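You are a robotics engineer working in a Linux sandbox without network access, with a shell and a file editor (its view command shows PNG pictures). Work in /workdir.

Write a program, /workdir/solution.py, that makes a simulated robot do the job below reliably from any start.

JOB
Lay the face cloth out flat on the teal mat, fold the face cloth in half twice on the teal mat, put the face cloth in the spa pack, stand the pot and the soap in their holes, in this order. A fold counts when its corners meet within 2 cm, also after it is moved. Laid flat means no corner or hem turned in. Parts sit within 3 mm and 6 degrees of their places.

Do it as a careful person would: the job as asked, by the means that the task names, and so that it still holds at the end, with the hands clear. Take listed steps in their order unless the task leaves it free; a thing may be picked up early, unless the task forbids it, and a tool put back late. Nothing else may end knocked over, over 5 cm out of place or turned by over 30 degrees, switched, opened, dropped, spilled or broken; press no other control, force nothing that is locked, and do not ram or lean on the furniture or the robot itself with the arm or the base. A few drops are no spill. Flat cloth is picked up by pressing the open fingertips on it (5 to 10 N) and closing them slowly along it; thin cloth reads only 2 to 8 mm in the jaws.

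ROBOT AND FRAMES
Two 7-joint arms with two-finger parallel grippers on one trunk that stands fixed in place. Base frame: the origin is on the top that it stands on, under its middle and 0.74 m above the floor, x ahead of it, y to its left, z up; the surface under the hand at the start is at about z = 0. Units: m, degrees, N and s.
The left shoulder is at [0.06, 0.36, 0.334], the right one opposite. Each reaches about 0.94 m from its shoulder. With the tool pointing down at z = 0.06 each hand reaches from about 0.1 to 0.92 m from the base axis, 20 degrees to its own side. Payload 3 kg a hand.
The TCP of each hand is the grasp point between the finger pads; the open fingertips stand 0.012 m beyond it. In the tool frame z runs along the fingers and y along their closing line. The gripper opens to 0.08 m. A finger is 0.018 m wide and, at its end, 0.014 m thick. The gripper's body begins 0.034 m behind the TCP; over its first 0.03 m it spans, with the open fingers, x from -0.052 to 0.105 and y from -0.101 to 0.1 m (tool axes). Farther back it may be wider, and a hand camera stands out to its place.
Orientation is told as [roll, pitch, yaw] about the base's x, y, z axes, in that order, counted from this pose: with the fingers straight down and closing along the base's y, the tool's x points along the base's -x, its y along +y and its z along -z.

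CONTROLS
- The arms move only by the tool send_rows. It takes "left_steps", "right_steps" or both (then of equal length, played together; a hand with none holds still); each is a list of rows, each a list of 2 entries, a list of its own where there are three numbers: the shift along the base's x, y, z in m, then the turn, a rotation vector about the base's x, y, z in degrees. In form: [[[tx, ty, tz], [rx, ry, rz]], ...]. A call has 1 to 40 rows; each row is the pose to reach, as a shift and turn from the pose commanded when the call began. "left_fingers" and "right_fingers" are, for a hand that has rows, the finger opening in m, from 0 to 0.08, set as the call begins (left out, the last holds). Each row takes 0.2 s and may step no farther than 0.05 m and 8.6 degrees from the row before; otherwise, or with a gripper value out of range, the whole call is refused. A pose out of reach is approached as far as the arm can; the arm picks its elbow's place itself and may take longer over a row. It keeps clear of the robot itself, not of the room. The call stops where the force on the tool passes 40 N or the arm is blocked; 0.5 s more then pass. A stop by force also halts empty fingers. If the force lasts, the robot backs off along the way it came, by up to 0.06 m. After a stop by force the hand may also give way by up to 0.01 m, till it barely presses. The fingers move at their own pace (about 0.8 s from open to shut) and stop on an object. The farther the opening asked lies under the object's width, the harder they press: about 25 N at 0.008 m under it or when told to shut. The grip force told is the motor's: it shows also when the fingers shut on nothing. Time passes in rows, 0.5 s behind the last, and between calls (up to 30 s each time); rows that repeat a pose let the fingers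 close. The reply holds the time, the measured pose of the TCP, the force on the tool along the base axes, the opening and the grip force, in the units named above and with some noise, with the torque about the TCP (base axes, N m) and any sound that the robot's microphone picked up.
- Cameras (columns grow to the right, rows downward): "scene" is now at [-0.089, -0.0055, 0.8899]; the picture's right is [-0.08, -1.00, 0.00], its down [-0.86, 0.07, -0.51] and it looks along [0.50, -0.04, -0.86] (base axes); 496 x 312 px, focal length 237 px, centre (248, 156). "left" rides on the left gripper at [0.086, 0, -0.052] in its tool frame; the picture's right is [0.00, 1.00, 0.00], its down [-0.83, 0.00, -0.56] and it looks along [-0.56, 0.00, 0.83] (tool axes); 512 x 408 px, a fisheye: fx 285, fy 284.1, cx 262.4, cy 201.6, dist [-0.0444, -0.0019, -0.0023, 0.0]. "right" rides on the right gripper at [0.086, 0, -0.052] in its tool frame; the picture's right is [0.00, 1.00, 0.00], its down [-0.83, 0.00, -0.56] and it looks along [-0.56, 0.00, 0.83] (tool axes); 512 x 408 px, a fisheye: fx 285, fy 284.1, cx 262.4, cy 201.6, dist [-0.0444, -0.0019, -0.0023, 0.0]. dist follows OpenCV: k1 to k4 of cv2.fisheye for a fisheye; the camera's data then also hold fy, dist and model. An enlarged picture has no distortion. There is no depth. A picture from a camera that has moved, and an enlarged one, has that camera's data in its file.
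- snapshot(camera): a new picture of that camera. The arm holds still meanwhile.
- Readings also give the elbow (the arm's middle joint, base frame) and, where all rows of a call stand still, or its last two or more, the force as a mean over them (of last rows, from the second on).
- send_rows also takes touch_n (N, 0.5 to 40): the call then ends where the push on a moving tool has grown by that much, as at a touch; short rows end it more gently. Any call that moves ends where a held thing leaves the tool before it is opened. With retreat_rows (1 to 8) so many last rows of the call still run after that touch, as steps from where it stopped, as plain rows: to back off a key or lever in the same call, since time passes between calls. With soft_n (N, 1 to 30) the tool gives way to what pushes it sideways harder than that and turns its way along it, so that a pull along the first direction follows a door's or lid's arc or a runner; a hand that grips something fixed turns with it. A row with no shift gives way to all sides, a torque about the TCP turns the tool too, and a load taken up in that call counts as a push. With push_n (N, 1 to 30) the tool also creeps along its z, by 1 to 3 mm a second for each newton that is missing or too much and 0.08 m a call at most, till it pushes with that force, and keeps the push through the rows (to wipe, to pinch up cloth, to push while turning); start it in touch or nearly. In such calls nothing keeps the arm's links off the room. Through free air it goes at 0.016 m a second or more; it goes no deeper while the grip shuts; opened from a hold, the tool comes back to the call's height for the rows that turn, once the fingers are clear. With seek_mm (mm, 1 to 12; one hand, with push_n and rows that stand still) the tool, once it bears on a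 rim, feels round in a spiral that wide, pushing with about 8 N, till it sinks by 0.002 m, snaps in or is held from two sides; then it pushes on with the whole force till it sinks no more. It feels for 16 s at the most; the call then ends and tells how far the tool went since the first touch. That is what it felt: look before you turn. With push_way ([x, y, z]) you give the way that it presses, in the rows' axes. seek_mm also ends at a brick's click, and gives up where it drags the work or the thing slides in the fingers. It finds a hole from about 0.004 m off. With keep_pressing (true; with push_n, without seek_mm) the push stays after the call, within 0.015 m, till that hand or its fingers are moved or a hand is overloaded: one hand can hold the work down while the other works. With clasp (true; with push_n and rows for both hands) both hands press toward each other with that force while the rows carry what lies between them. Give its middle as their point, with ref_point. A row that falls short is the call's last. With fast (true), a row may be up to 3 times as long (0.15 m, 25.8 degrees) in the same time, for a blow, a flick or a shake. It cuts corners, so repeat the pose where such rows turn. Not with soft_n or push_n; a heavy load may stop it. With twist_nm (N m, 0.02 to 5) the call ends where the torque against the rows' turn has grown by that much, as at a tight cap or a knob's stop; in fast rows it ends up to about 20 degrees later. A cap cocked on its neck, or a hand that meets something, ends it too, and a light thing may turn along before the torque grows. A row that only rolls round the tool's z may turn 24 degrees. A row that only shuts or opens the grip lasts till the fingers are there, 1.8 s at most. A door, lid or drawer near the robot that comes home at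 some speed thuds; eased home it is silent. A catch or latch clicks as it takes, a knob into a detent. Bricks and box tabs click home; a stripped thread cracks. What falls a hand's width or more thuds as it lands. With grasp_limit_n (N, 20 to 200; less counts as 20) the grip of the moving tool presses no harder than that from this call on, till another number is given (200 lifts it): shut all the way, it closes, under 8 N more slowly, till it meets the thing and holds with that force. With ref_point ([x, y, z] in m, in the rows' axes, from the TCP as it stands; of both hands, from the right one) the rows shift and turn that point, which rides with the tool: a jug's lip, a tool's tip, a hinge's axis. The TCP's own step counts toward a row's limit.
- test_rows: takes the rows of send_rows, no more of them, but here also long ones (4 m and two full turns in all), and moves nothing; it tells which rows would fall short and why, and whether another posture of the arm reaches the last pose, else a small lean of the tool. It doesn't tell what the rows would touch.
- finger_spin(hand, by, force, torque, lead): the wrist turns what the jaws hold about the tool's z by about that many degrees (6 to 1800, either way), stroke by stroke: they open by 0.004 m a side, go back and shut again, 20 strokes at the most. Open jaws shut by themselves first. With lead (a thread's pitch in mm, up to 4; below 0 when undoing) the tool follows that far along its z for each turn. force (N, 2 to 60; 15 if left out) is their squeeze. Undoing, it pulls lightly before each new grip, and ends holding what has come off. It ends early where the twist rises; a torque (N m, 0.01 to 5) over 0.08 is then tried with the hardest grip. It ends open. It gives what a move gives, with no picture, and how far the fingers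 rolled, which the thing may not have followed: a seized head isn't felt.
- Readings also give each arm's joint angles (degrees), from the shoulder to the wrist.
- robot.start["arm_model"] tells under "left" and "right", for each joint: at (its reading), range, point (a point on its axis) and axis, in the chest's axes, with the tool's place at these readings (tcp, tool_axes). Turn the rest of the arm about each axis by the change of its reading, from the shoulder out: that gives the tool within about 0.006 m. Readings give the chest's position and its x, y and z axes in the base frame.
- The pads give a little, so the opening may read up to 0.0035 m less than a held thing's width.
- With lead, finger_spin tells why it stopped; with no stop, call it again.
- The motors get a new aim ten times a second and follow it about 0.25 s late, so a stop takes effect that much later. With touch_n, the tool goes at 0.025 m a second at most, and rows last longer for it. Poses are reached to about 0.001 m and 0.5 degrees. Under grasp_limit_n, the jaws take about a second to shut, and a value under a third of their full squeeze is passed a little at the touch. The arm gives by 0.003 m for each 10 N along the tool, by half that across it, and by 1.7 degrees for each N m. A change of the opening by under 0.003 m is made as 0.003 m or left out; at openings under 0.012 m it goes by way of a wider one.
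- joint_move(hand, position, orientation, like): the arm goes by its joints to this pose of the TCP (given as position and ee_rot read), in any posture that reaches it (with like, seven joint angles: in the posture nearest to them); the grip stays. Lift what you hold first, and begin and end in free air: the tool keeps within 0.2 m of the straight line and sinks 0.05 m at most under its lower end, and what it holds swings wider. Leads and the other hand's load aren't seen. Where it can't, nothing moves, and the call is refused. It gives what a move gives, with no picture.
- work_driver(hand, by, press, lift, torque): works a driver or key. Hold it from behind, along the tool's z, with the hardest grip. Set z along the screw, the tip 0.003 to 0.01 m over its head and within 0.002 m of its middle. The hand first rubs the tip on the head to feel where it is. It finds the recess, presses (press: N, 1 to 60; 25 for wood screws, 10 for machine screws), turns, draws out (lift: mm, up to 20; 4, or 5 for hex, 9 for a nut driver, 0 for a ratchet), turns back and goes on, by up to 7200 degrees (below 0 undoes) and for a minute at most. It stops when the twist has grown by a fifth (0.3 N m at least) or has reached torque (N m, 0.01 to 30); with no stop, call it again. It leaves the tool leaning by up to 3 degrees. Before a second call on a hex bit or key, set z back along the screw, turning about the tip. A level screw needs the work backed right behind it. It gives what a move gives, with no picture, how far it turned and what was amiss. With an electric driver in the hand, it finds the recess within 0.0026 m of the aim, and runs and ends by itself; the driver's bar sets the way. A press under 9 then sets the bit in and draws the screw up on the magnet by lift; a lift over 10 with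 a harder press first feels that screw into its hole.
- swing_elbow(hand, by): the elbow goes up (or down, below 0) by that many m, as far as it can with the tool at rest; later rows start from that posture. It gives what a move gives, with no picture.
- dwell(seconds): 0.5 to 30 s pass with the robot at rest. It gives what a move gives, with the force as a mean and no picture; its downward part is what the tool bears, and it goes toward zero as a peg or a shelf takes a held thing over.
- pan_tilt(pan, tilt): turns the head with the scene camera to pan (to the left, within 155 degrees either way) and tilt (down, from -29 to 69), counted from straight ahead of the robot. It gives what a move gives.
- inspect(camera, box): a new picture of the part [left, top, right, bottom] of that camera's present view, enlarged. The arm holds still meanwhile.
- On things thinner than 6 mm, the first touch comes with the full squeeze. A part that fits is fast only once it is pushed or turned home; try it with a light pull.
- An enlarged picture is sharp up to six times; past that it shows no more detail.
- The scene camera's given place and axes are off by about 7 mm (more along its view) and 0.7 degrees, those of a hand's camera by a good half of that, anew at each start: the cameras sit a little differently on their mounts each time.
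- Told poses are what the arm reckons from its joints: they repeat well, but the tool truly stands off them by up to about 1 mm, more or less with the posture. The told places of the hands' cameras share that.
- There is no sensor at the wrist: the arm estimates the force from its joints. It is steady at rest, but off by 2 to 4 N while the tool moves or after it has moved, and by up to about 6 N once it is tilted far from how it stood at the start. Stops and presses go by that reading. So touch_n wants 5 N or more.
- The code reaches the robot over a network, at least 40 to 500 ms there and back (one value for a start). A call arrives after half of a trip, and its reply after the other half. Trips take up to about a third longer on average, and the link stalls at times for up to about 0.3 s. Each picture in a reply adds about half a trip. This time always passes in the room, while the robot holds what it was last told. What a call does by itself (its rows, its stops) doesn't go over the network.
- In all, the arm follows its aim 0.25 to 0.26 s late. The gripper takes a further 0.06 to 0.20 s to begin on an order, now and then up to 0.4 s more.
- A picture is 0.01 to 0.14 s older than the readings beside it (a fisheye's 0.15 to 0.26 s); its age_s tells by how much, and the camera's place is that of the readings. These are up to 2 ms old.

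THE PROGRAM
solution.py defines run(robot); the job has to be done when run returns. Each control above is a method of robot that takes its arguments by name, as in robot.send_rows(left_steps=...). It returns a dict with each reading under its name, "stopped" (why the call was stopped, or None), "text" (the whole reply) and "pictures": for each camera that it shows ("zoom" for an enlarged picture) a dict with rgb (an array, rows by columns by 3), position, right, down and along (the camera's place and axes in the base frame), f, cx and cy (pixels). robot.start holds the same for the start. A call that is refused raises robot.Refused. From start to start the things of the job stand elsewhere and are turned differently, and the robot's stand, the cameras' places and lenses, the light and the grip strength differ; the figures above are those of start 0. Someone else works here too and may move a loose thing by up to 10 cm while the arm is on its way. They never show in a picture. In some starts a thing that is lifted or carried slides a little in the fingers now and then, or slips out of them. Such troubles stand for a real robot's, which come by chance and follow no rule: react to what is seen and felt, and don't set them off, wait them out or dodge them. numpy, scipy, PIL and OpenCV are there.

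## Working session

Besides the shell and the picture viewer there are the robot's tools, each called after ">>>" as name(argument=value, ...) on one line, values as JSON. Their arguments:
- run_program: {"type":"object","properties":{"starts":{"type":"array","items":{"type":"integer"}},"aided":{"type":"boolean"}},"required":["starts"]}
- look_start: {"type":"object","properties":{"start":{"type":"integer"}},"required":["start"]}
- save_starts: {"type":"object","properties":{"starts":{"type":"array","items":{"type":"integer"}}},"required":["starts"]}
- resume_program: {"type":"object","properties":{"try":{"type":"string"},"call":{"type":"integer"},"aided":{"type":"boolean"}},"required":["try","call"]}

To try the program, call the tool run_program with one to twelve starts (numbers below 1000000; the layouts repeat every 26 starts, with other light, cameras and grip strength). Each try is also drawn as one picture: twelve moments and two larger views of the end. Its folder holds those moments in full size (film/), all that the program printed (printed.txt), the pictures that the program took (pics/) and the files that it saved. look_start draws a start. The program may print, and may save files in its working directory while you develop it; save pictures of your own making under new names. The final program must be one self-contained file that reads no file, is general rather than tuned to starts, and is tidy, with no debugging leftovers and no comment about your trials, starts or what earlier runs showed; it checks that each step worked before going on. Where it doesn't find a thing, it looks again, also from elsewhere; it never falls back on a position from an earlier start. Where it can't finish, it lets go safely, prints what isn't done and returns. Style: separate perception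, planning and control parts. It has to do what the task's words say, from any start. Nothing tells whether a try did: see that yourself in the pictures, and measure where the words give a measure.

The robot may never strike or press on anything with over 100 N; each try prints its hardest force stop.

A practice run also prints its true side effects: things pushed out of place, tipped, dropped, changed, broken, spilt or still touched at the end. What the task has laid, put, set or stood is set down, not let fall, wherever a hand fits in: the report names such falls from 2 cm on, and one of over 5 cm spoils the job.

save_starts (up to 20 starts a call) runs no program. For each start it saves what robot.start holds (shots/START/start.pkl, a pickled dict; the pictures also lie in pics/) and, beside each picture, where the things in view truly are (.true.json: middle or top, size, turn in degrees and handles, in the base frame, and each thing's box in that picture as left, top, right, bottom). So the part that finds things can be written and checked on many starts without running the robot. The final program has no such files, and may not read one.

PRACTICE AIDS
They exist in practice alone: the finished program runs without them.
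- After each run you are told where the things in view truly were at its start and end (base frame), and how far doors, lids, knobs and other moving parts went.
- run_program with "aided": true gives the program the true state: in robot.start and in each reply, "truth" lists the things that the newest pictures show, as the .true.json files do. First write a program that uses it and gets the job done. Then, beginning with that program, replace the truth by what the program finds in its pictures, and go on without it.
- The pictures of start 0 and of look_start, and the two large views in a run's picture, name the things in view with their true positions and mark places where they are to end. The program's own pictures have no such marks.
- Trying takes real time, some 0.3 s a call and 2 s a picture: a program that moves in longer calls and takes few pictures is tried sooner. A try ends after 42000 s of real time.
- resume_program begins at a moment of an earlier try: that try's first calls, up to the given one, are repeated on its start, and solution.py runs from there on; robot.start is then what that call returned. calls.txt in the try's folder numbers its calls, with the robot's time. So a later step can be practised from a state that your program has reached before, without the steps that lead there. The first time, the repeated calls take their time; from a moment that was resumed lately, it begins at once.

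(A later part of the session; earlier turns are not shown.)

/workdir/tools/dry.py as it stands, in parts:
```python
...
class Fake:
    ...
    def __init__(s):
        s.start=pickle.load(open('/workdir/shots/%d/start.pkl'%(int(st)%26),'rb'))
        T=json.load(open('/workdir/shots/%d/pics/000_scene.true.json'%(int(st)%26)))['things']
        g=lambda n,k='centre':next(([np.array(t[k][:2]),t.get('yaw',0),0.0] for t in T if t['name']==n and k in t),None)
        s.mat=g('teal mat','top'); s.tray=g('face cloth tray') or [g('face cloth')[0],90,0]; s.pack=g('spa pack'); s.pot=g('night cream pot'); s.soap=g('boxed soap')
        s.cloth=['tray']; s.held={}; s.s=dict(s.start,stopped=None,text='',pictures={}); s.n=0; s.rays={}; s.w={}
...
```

View /workdir/view/m.png

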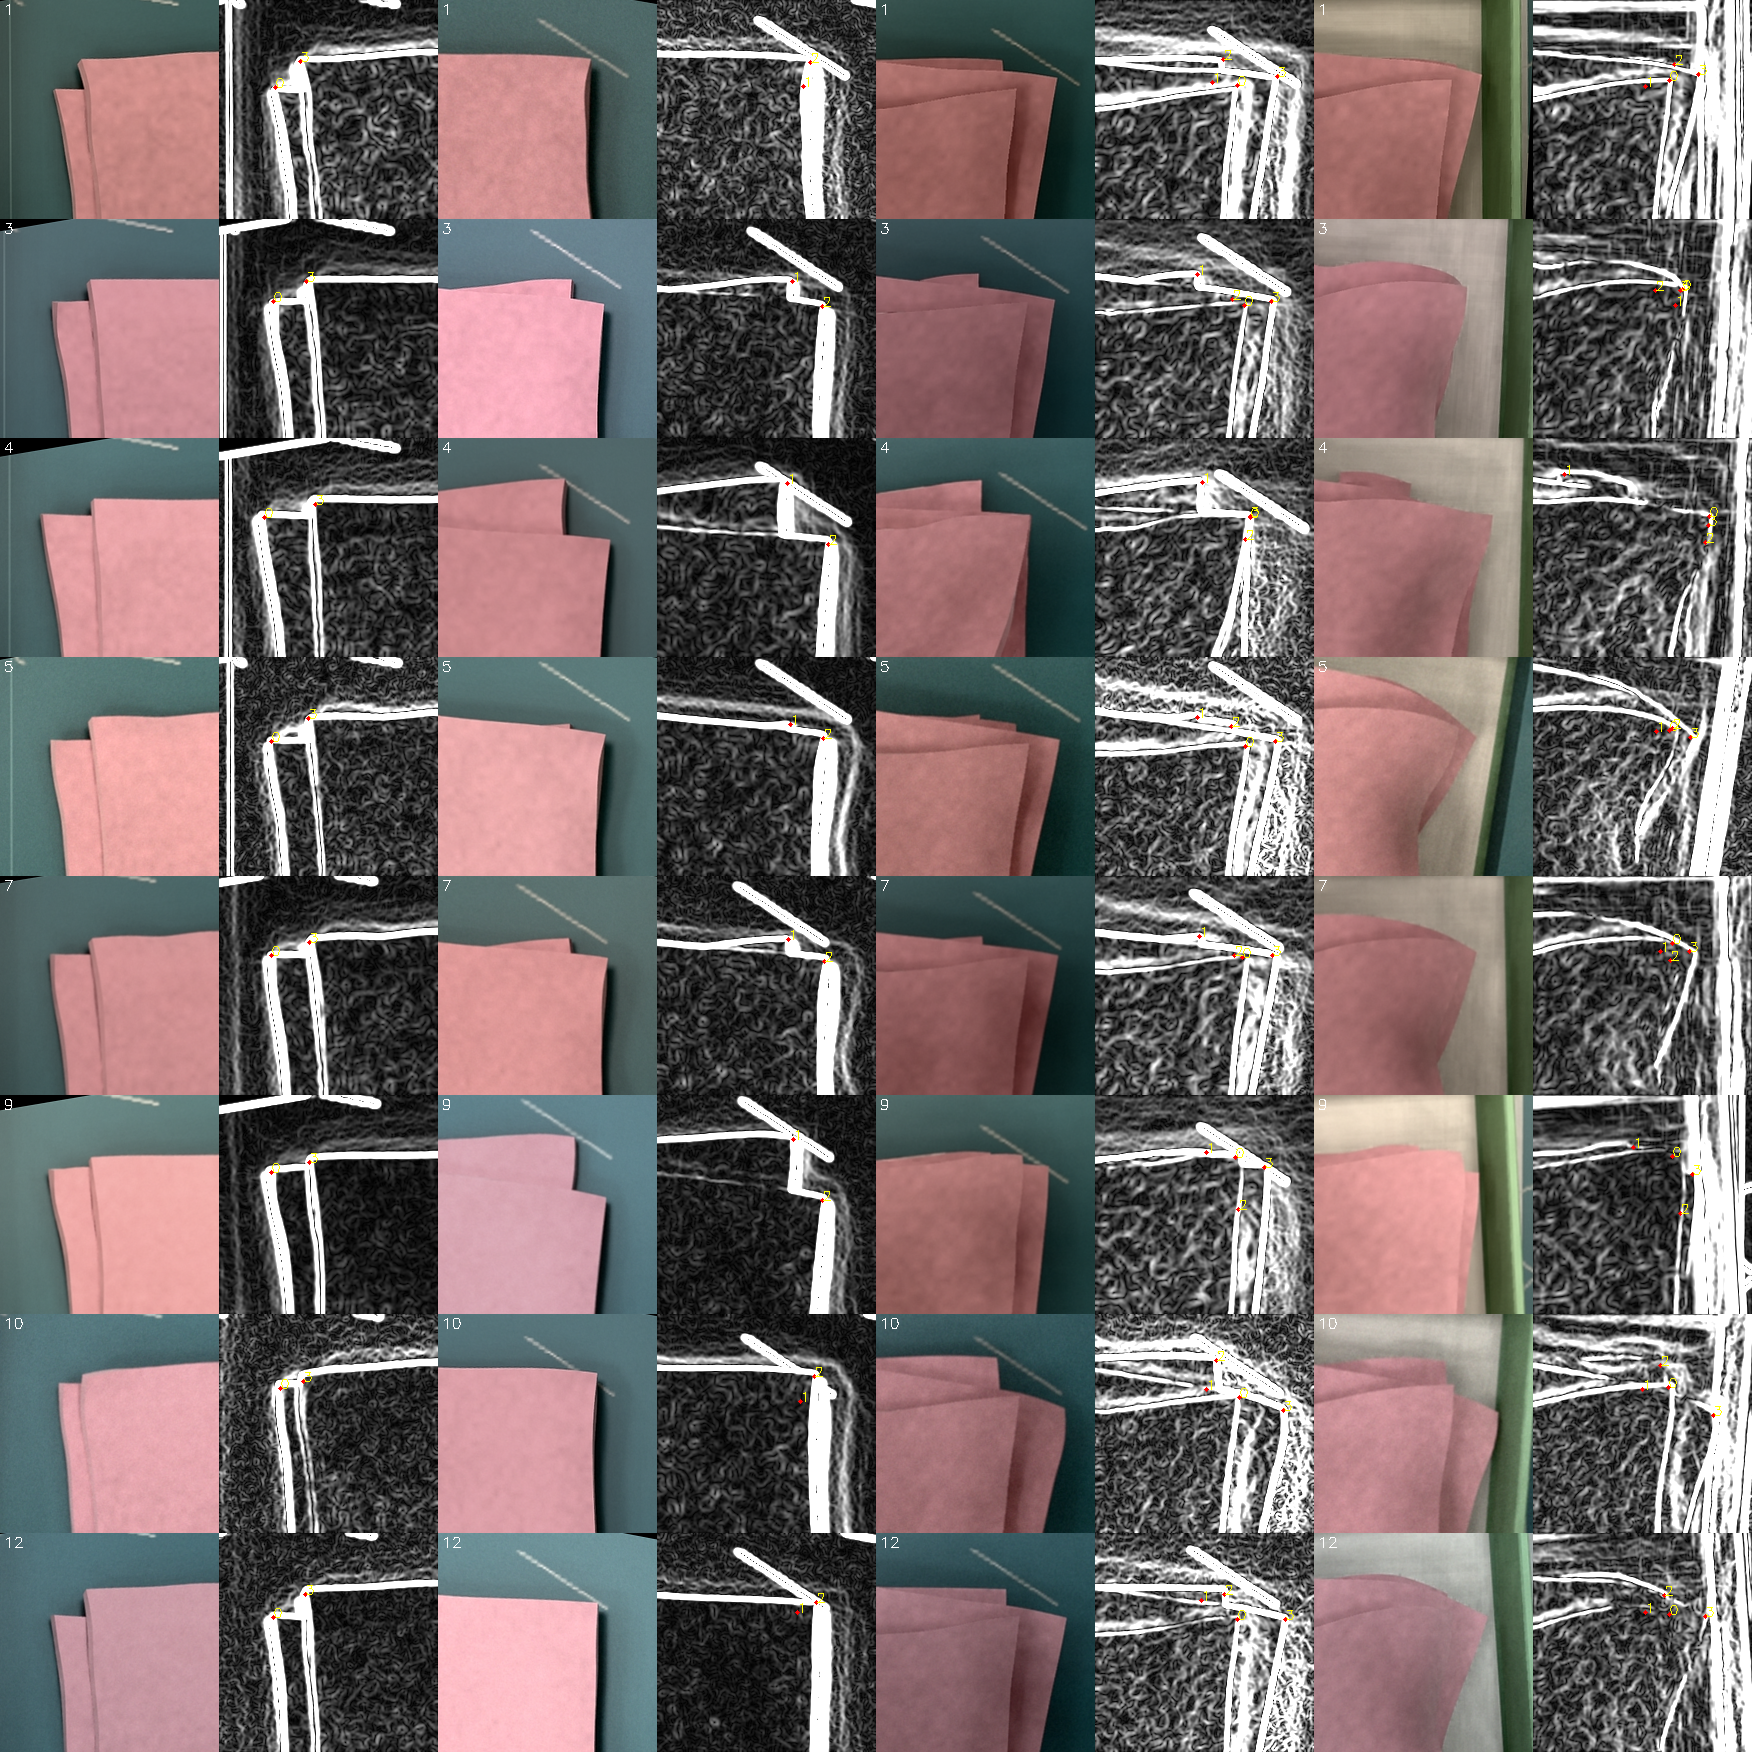

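```bash
cd /workdir; grep -l "left the tool" runs/0*/log.txt runs/0*/printed.txt 2>/dev/null; for s in 0 1 2 3 4 5 6 7 8 9 10 12; do echo "== $s"; grep -E "^RES (held|above|placed)|left the tool" runs/019_start$s/log.txt | sed -E "s/'size': \[[^]]*\], //; s/'box': \[[^]]*\]//; s/'name': //; s/'centre'://" | cut -c1-150; done
```

```text
runs/012_start3/log.txt
runs/012_start7/log.txt
runs/012_start8/log.txt
runs/013_start11/log.txt
runs/013_start31/log.txt
runs/013_start38/log.txt
runs/013_start54/log.txt
runs/013_start57/log.txt
runs/016_start106/log.txt
runs/016_start31/log.txt
runs/016_start37/log.txt
runs/016_start80/log.txt
runs/017_start11/log.txt
runs/018_start80/log.txt
runs/019_start10/log.txt
runs/019_start12/log.txt
runs/019_start2/log.txt
runs/019_start3/log.txt
runs/019_start4/log.txt
== 0
RES held {'night cream pot',  [0.402, 0.186, 0.016], 'yaw': 102.0, 'tilt': 0, 'foot_top_z': [0.0, 0.032]}
RES above {'night cream pot',  [0.636, 0.342, 0.043], 'yaw': 164.0, 'tilt': 0, 'foot_top_z': [0.027, 0.059]}
RES placed {'night cream pot',  [0.635, 0.342, 0.024], 'yaw': 166.0, 'tilt': 0, 'foot_top_z': [0.008, 0.04]} hole 0.1028 -0.0502 [0.576, 0.244, 0.018]
RES held {'boxed soap',  [0.375, 0.302, 0.014], 'yaw': 14.0, 'tilt': 0, 'foot_top_z': [0.0, 0.027]}
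RES above {'boxed soap',  [0.551, 0.349, 0.044], 'yaw': 85.0, 'tilt': 0, 'foot_top_z': [0.031, 0.058]}
RES placed {'boxed soap',  [0.553, 0.349, 0.029], 'yaw': 85.0, 'tilt': 10, 'foot_top_z': [0.008, 0.049]} hole 0.1024 0.0341 [0.578, 0.244, 0.018] [0.5
== 1
RES held {'night cream pot',  [0.375, 0.287, 0.016], 'yaw': 88.0, 'tilt': 0, 'foot_top_z': [0.0, 0.032]}
RES above {'night cream pot',  [0.617, 0.448, 0.047], 'yaw': -173.0, 'tilt': 0, 'foot_top_z': [0.031, 0.063]}
RES placed {'night cream pot',  [0.617, 0.448, 0.024], 'yaw': -172.0, 'tilt': 0, 'foot_top_z': [0.008, 0.04]} hole 0.103 -0.051 [0.566, 0.345, 0.018] 
RES held {'boxed soap',  [0.387, 0.362, 0.014], 'yaw': 117.0, 'tilt': 0, 'foot_top_z': [0.0, 0.027]}
RES above {'boxed soap',  [0.531, 0.448, 0.045], 'yaw': 90.0, 'tilt': 0, 'foot_top_z': [0.031, 0.058]}
RES placed {'boxed soap',  [0.53, 0.448, 0.022], 'yaw': 90.0, 'tilt': 0, 'foot_top_z': [0.008, 0.035]} hole 0.103 0.036 [0.566, 0.345, 0.018] [0.567, 
== 2
RES held {'night cream pot',  [0.419, 0.243, 0.016], 'yaw': 101.0, 'tilt': 0, 'foot_top_z': [0.0, 0.032]}
RES above {'night cream pot',  [0.519, 0.342, 0.048], 'yaw': 157.0, 'tilt': 0, 'foot_top_z': [0.031, 0.064]}
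RES placed {'night cream pot',  [0.522, 0.345, 0.024], 'yaw': 157.0, 'tilt': 0, 'foot_top_z': [0.008, 0.04]} hole 0.1025 -0.0496 [0.555, 0.454, 0.018]
RES held {'boxed soap',  [0.347, 0.319, 0.014], 'yaw': -52.0, 'tilt': 0, 'foot_top_z': [0.0, 0.027]}
   TXT stopped in row 4 (left hand): the held thing left the tool; the commanded pose is now the measured one
RES above {'boxed soap',  [0.349, 0.32, 0.014], 'yaw': -51.0, 'tilt': 0, 'foot_top_z': [0.0, 0.027]}
RES placed {'boxed soap',  [0.349, 0.32, 0.014], 'yaw': -51.0, 'tilt': 0, 'foot_top_z': [0.0, 0.027]} hole 0.0993 -0.2233 [0.554, 0.453, 0.018] [0.551
== 3
RES held {'night cream pot',  [0.401, 0.279, 0.016], 'yaw': 80.0, 'tilt': 0, 'foot_top_z': [0.0, 0.032]}
   TXT stopped in row 7 (left hand): the held thing left the tool; the commanded pose is now the measured one
RES above {'night cream pot',  [0.521, 0.341, 0.021], 'yaw': 88.0, 'tilt': 89, 'foot_top_z': [0.003, 0.04]}
RES placed {'night cream pot',  [0.522, 0.342, 0.021], 'yaw': 88.0, 'tilt': 89, 'foot_top_z': [0.003, 0.039]} hole -0.0081 0.0587 [0.581, 0.347, 0.018
RES held {'boxed soap',  [0.37, 0.351, 0.014], 'yaw': 114.0, 'tilt': 0, 'foot_top_z': [0.0, 0.027]}
RES above {'boxed soap',  [0.549, 0.448, 0.044], 'yaw': 87.0, 'tilt': 0, 'foot_top_z': [0.03, 0.058]}
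RES placed {'boxed soap',  [0.542, 0.45, 0.036], 'yaw': 87.0, 'tilt': 0, 'foot_top_z': [0.022, 0.049]} hole 0.095 0.041 [0.578, 0.353, 0.018] [0.579, 
== 4
RES held {'night cream pot',  [0.409, 0.258, 0.016], 'yaw': 103.0, 'tilt': 0, 'foot_top_z': [0.0, 0.032]}
   TXT stopped in row 12 (left hand): the held thing left the tool; the commanded pose is now the measured one
RES above {'night cream pot',  [0.617, 0.437, 0.038], 'yaw': 162.0, 'tilt': 0, 'foot_top_z': [0.022, 0.054]}
RES placed {'night cream pot',  [0.607, 0.427, 0.038], 'yaw': 154.0, 'tilt': 0, 'foot_top_z': [0.022, 0.054]} hole 0.0845 -0.0295 [0.576, 0.343, 0.018
RES held {'boxed soap',  [0.379, 0.375, 0.014], 'yaw': -87.0, 'tilt': 0, 'foot_top_z': [0.0, 0.027]}
RES above {'boxed soap',  [0.542, 0.448, 0.042], 'yaw': -91.0, 'tilt': 0, 'foot_top_z': [0.029, 0.056]}
RES placed {'boxed soap',  [0.544, 0.446, 0.028], 'yaw': -91.0, 'tilt': 10, 'foot_top_z': [0.008, 0.049]} hole 0.1034 0.0338 [0.576, 0.342, 0.018] [0.
== 5
RES held {'night cream pot',  [0.387, 0.277, 0.016], 'yaw': 86.0, 'tilt': 0, 'foot_top_z': [0.0, 0.032]}
RES above {'night cream pot',  [0.505, 0.282, 0.047], 'yaw': 136.0, 'tilt': 0, 'foot_top_z': [0.031, 0.063]}
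RES placed {'night cream pot',  [0.505, 0.281, 0.024], 'yaw': 136.0, 'tilt': 0, 'foot_top_z': [0.008, 0.04]} hole 0.1033 -0.0515 [0.572, 0.375, 0.018]
RES held {'boxed soap',  [0.339, 0.359, 0.014], 'yaw': -166.0, 'tilt': 0, 'foot_top_z': [0.0, 0.027]}
RES above {'boxed soap',  [0.591, 0.268, 0.044], 'yaw': -99.0, 'tilt': 0, 'foot_top_z': [0.031, 0.058]}
RES placed {'boxed soap',  [0.591, 0.268, 0.022], 'yaw': -99.0, 'tilt': 0, 'foot_top_z': [0.008, 0.035]} hole 0.1027 0.0355 [0.572, 0.375, 0.018] [0.5
== 6
RES held {'night cream pot',  [0.371, 0.248, 0.016], 'yaw': 94.0, 'tilt': 0, 'foot_top_z': [0.0, 0.032]}
RES above {'night cream pot',  [0.632, 0.438, 0.047], 'yaw': 153.0, 'tilt': 0, 'foot_top_z': [0.031, 0.063]}
RES placed {'night cream pot',  [0.632, 0.438, 0.024], 'yaw': 153.0, 'tilt': 0, 'foot_top_z': [0.008, 0.04]} hole 0.1032 -0.0498 [0.565, 0.345, 0.018]
RES held {'boxed soap',  [0.329, 0.356, 0.014], 'yaw': 54.0, 'tilt': 0, 'foot_top_z': [0.0, 0.027]}
RES above {'boxed soap',  [0.547, 0.453, 0.044], 'yaw': 80.0, 'tilt': 0, 'foot_top_z': [0.031, 0.058]}
RES placed {'boxed soap',  [0.547, 0.455, 0.022], 'yaw': 80.0, 'tilt': 0, 'foot_top_z': [0.008, 0.035]} hole 0.1044 0.0357 [0.564, 0.346, 0.018] [0.56
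== 7
RES held {'night cream pot',  [0.413, 0.274, 0.016], 'yaw': 91.0, 'tilt': 0, 'foot_top_z': [0.0, 0.032]}
RES above {'night cream pot',  [0.626, 0.442, 0.048], 'yaw': 149.0, 'tilt': 0, 'foot_top_z': [0.031, 0.064]}
RES placed {'night cream pot',  [0.626, 0.442, 0.024], 'yaw': 149.0, 'tilt': 0, 'foot_top_z': [0.008, 0.04]} hole 0.1041 -0.0508 [0.577, 0.337, 0.018]
RES held {'boxed soap',  [0.361, 0.355, 0.014], 'yaw': 111.0, 'tilt': 0, 'foot_top_z': [0.0, 0.027]}
RES above {'boxed soap',  [0.539, 0.44, 0.045], 'yaw': 91.0, 'tilt': 0, 'foot_top_z': [0.031, 0.058]}
RES placed {'boxed soap',  [0.539, 0.44, 0.022], 'yaw': 91.0, 'tilt': 0, 'foot_top_z': [0.008, 0.035]} hole 0.1036 0.0362 [0.577, 0.337, 0.018] [0.578
== 8
RES held {'night cream pot',  [0.408, 0.264, 0.016], 'yaw': 96.0, 'tilt': 0, 'foot_top_z': [0.0, 0.032]}
RES above {'night cream pot',  [0.408, 0.264, 0.016], 'yaw': 96.0, 'tilt': 0, 'foot_top_z': [0.0, 0.032]}
RES placed {'night cream pot',  [0.408, 0.264, 0.016], 'yaw': 96.0, 'tilt': 0, 'foot_top_z': [0.0, 0.032]} hole -0.0863 0.1491 [0.56, 0.345, 0.018] [0
RES held {'boxed soap',  [0.385, 0.364, 0.014], 'yaw': -144.0, 'tilt': 0, 'foot_top_z': [0.0, 0.027]}
RES above {'boxed soap',  [0.532, 0.449, 0.045], 'yaw': -92.0, 'tilt': 0, 'foot_top_z': [0.032, 0.059]}
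RES placed {'boxed soap',  [0.529, 0.447, 0.022], 'yaw': -92.0, 'tilt': 0, 'foot_top_z': [0.008, 0.035]} hole 0.1028 0.0356 [0.561, 0.343, 0.018] [0.5
== 9
RES held {'night cream pot',  [0.404, 0.258, 0.016], 'yaw': 93.0, 'tilt': 0, 'foot_top_z': [0.0, 0.032]}
RES above {'night cream pot',  [0.619, 0.446, 0.047], 'yaw': 151.0, 'tilt': 0, 'foot_top_z': [0.031, 0.063]}
RES placed {'night cream pot',  [0.619, 0.446, 0.024], 'yaw': 151.0, 'tilt': 0, 'foot_top_z': [0.008, 0.04]} hole 0.1036 -0.0495 [0.575, 0.34, 0.018] 
RES held {'boxed soap',  [0.331, 0.392, 0.014], 'yaw': -48.0, 'tilt': 0, 'foot_top_z': [0.0, 0.027]}
RES above {'boxed soap',  [0.534, 0.441, 0.045], 'yaw': -87.0, 'tilt': 0, 'foot_top_z': [0.031, 0.058]}
RES placed {'boxed soap',  [0.534, 0.44, 0.022], 'yaw': -87.0, 'tilt': 0, 'foot_top_z': [0.008, 0.035]} hole 0.102 0.0357 [0.575, 0.34, 0.018] [0.575,
== 10
RES held {'night cream pot',  [0.395, 0.258, 0.016], 'yaw': 79.0, 'tilt': 0, 'foot_top_z': [0.0, 0.032]}
   TXT stopped in row 4 (left hand): the held thing left the tool; the commanded pose is now the measured one
RES above {'night cream pot',  [0.398, 0.259, 0.016], 'yaw': 79.0, 'tilt': 0, 'foot_top_z': [0.0, 0.032]}
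RES placed {'night cream pot',  [0.398, 0.259, 0.016], 'yaw': 79.0, 'tilt': 0, 'foot_top_z': [0.0, 0.032]} hole -0.0974 0.1606 [0.565, 0.345, 0.018] [
RES held {'boxed soap',  [0.355, 0.358, 0.014], 'yaw': -21.0, 'tilt': 0, 'foot_top_z': [0.0, 0.027]}
RES above {'boxed soap',  [0.532, 0.448, 0.044], 'yaw': 85.0, 'tilt': 0, 'foot_top_z': [0.031, 0.058]}
RES placed {'boxed soap',  [0.53, 0.453, 0.036], 'yaw': 85.0, 'tilt': 0, 'foot_top_z': [0.022, 0.049]} hole 0.0999 0.0481 [0.571, 0.35, 0.018] [0.562,
== 12
RES held {'night cream pot',  [0.38, 0.288, 0.016], 'yaw': 117.0, 'tilt': 0, 'foot_top_z': [0.0, 0.032]}
RES above {'night cream pot',  [0.623, 0.444, 0.047], 'yaw': 176.0, 'tilt': 0, 'foot_top_z': [0.031, 0.063]}
RES placed {'night cream pot',  [0.622, 0.443, 0.024], 'yaw': 175.0, 'tilt': 0, 'foot_top_z': [0.008, 0.04]} hole 0.1027 -0.0513 [0.578, 0.337, 0.018]
RES held {'boxed soap',  [0.33, 0.363, 0.014], 'yaw': 68.0, 'tilt': 0, 'foot_top_z': [0.0, 0.027]}
   TXT stopped in row 2 (left hand): the held thing left the tool; the commanded pose is now the measured one
RES above {'boxed soap',  [0.332, 0.364, 0.014], 'yaw': 68.0, 'tilt': 0, 'foot_top_z': [0.0, 0.027]}
RES placed {'boxed soap',  [0.332, 0.364, 0.014], 'yaw': 68.0, 'tilt': 0, 'foot_top_z': [0.0, 0.027]} hole 0.0502 0.2451 [0.58, 0.331, 0.018] [0.581, 
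```

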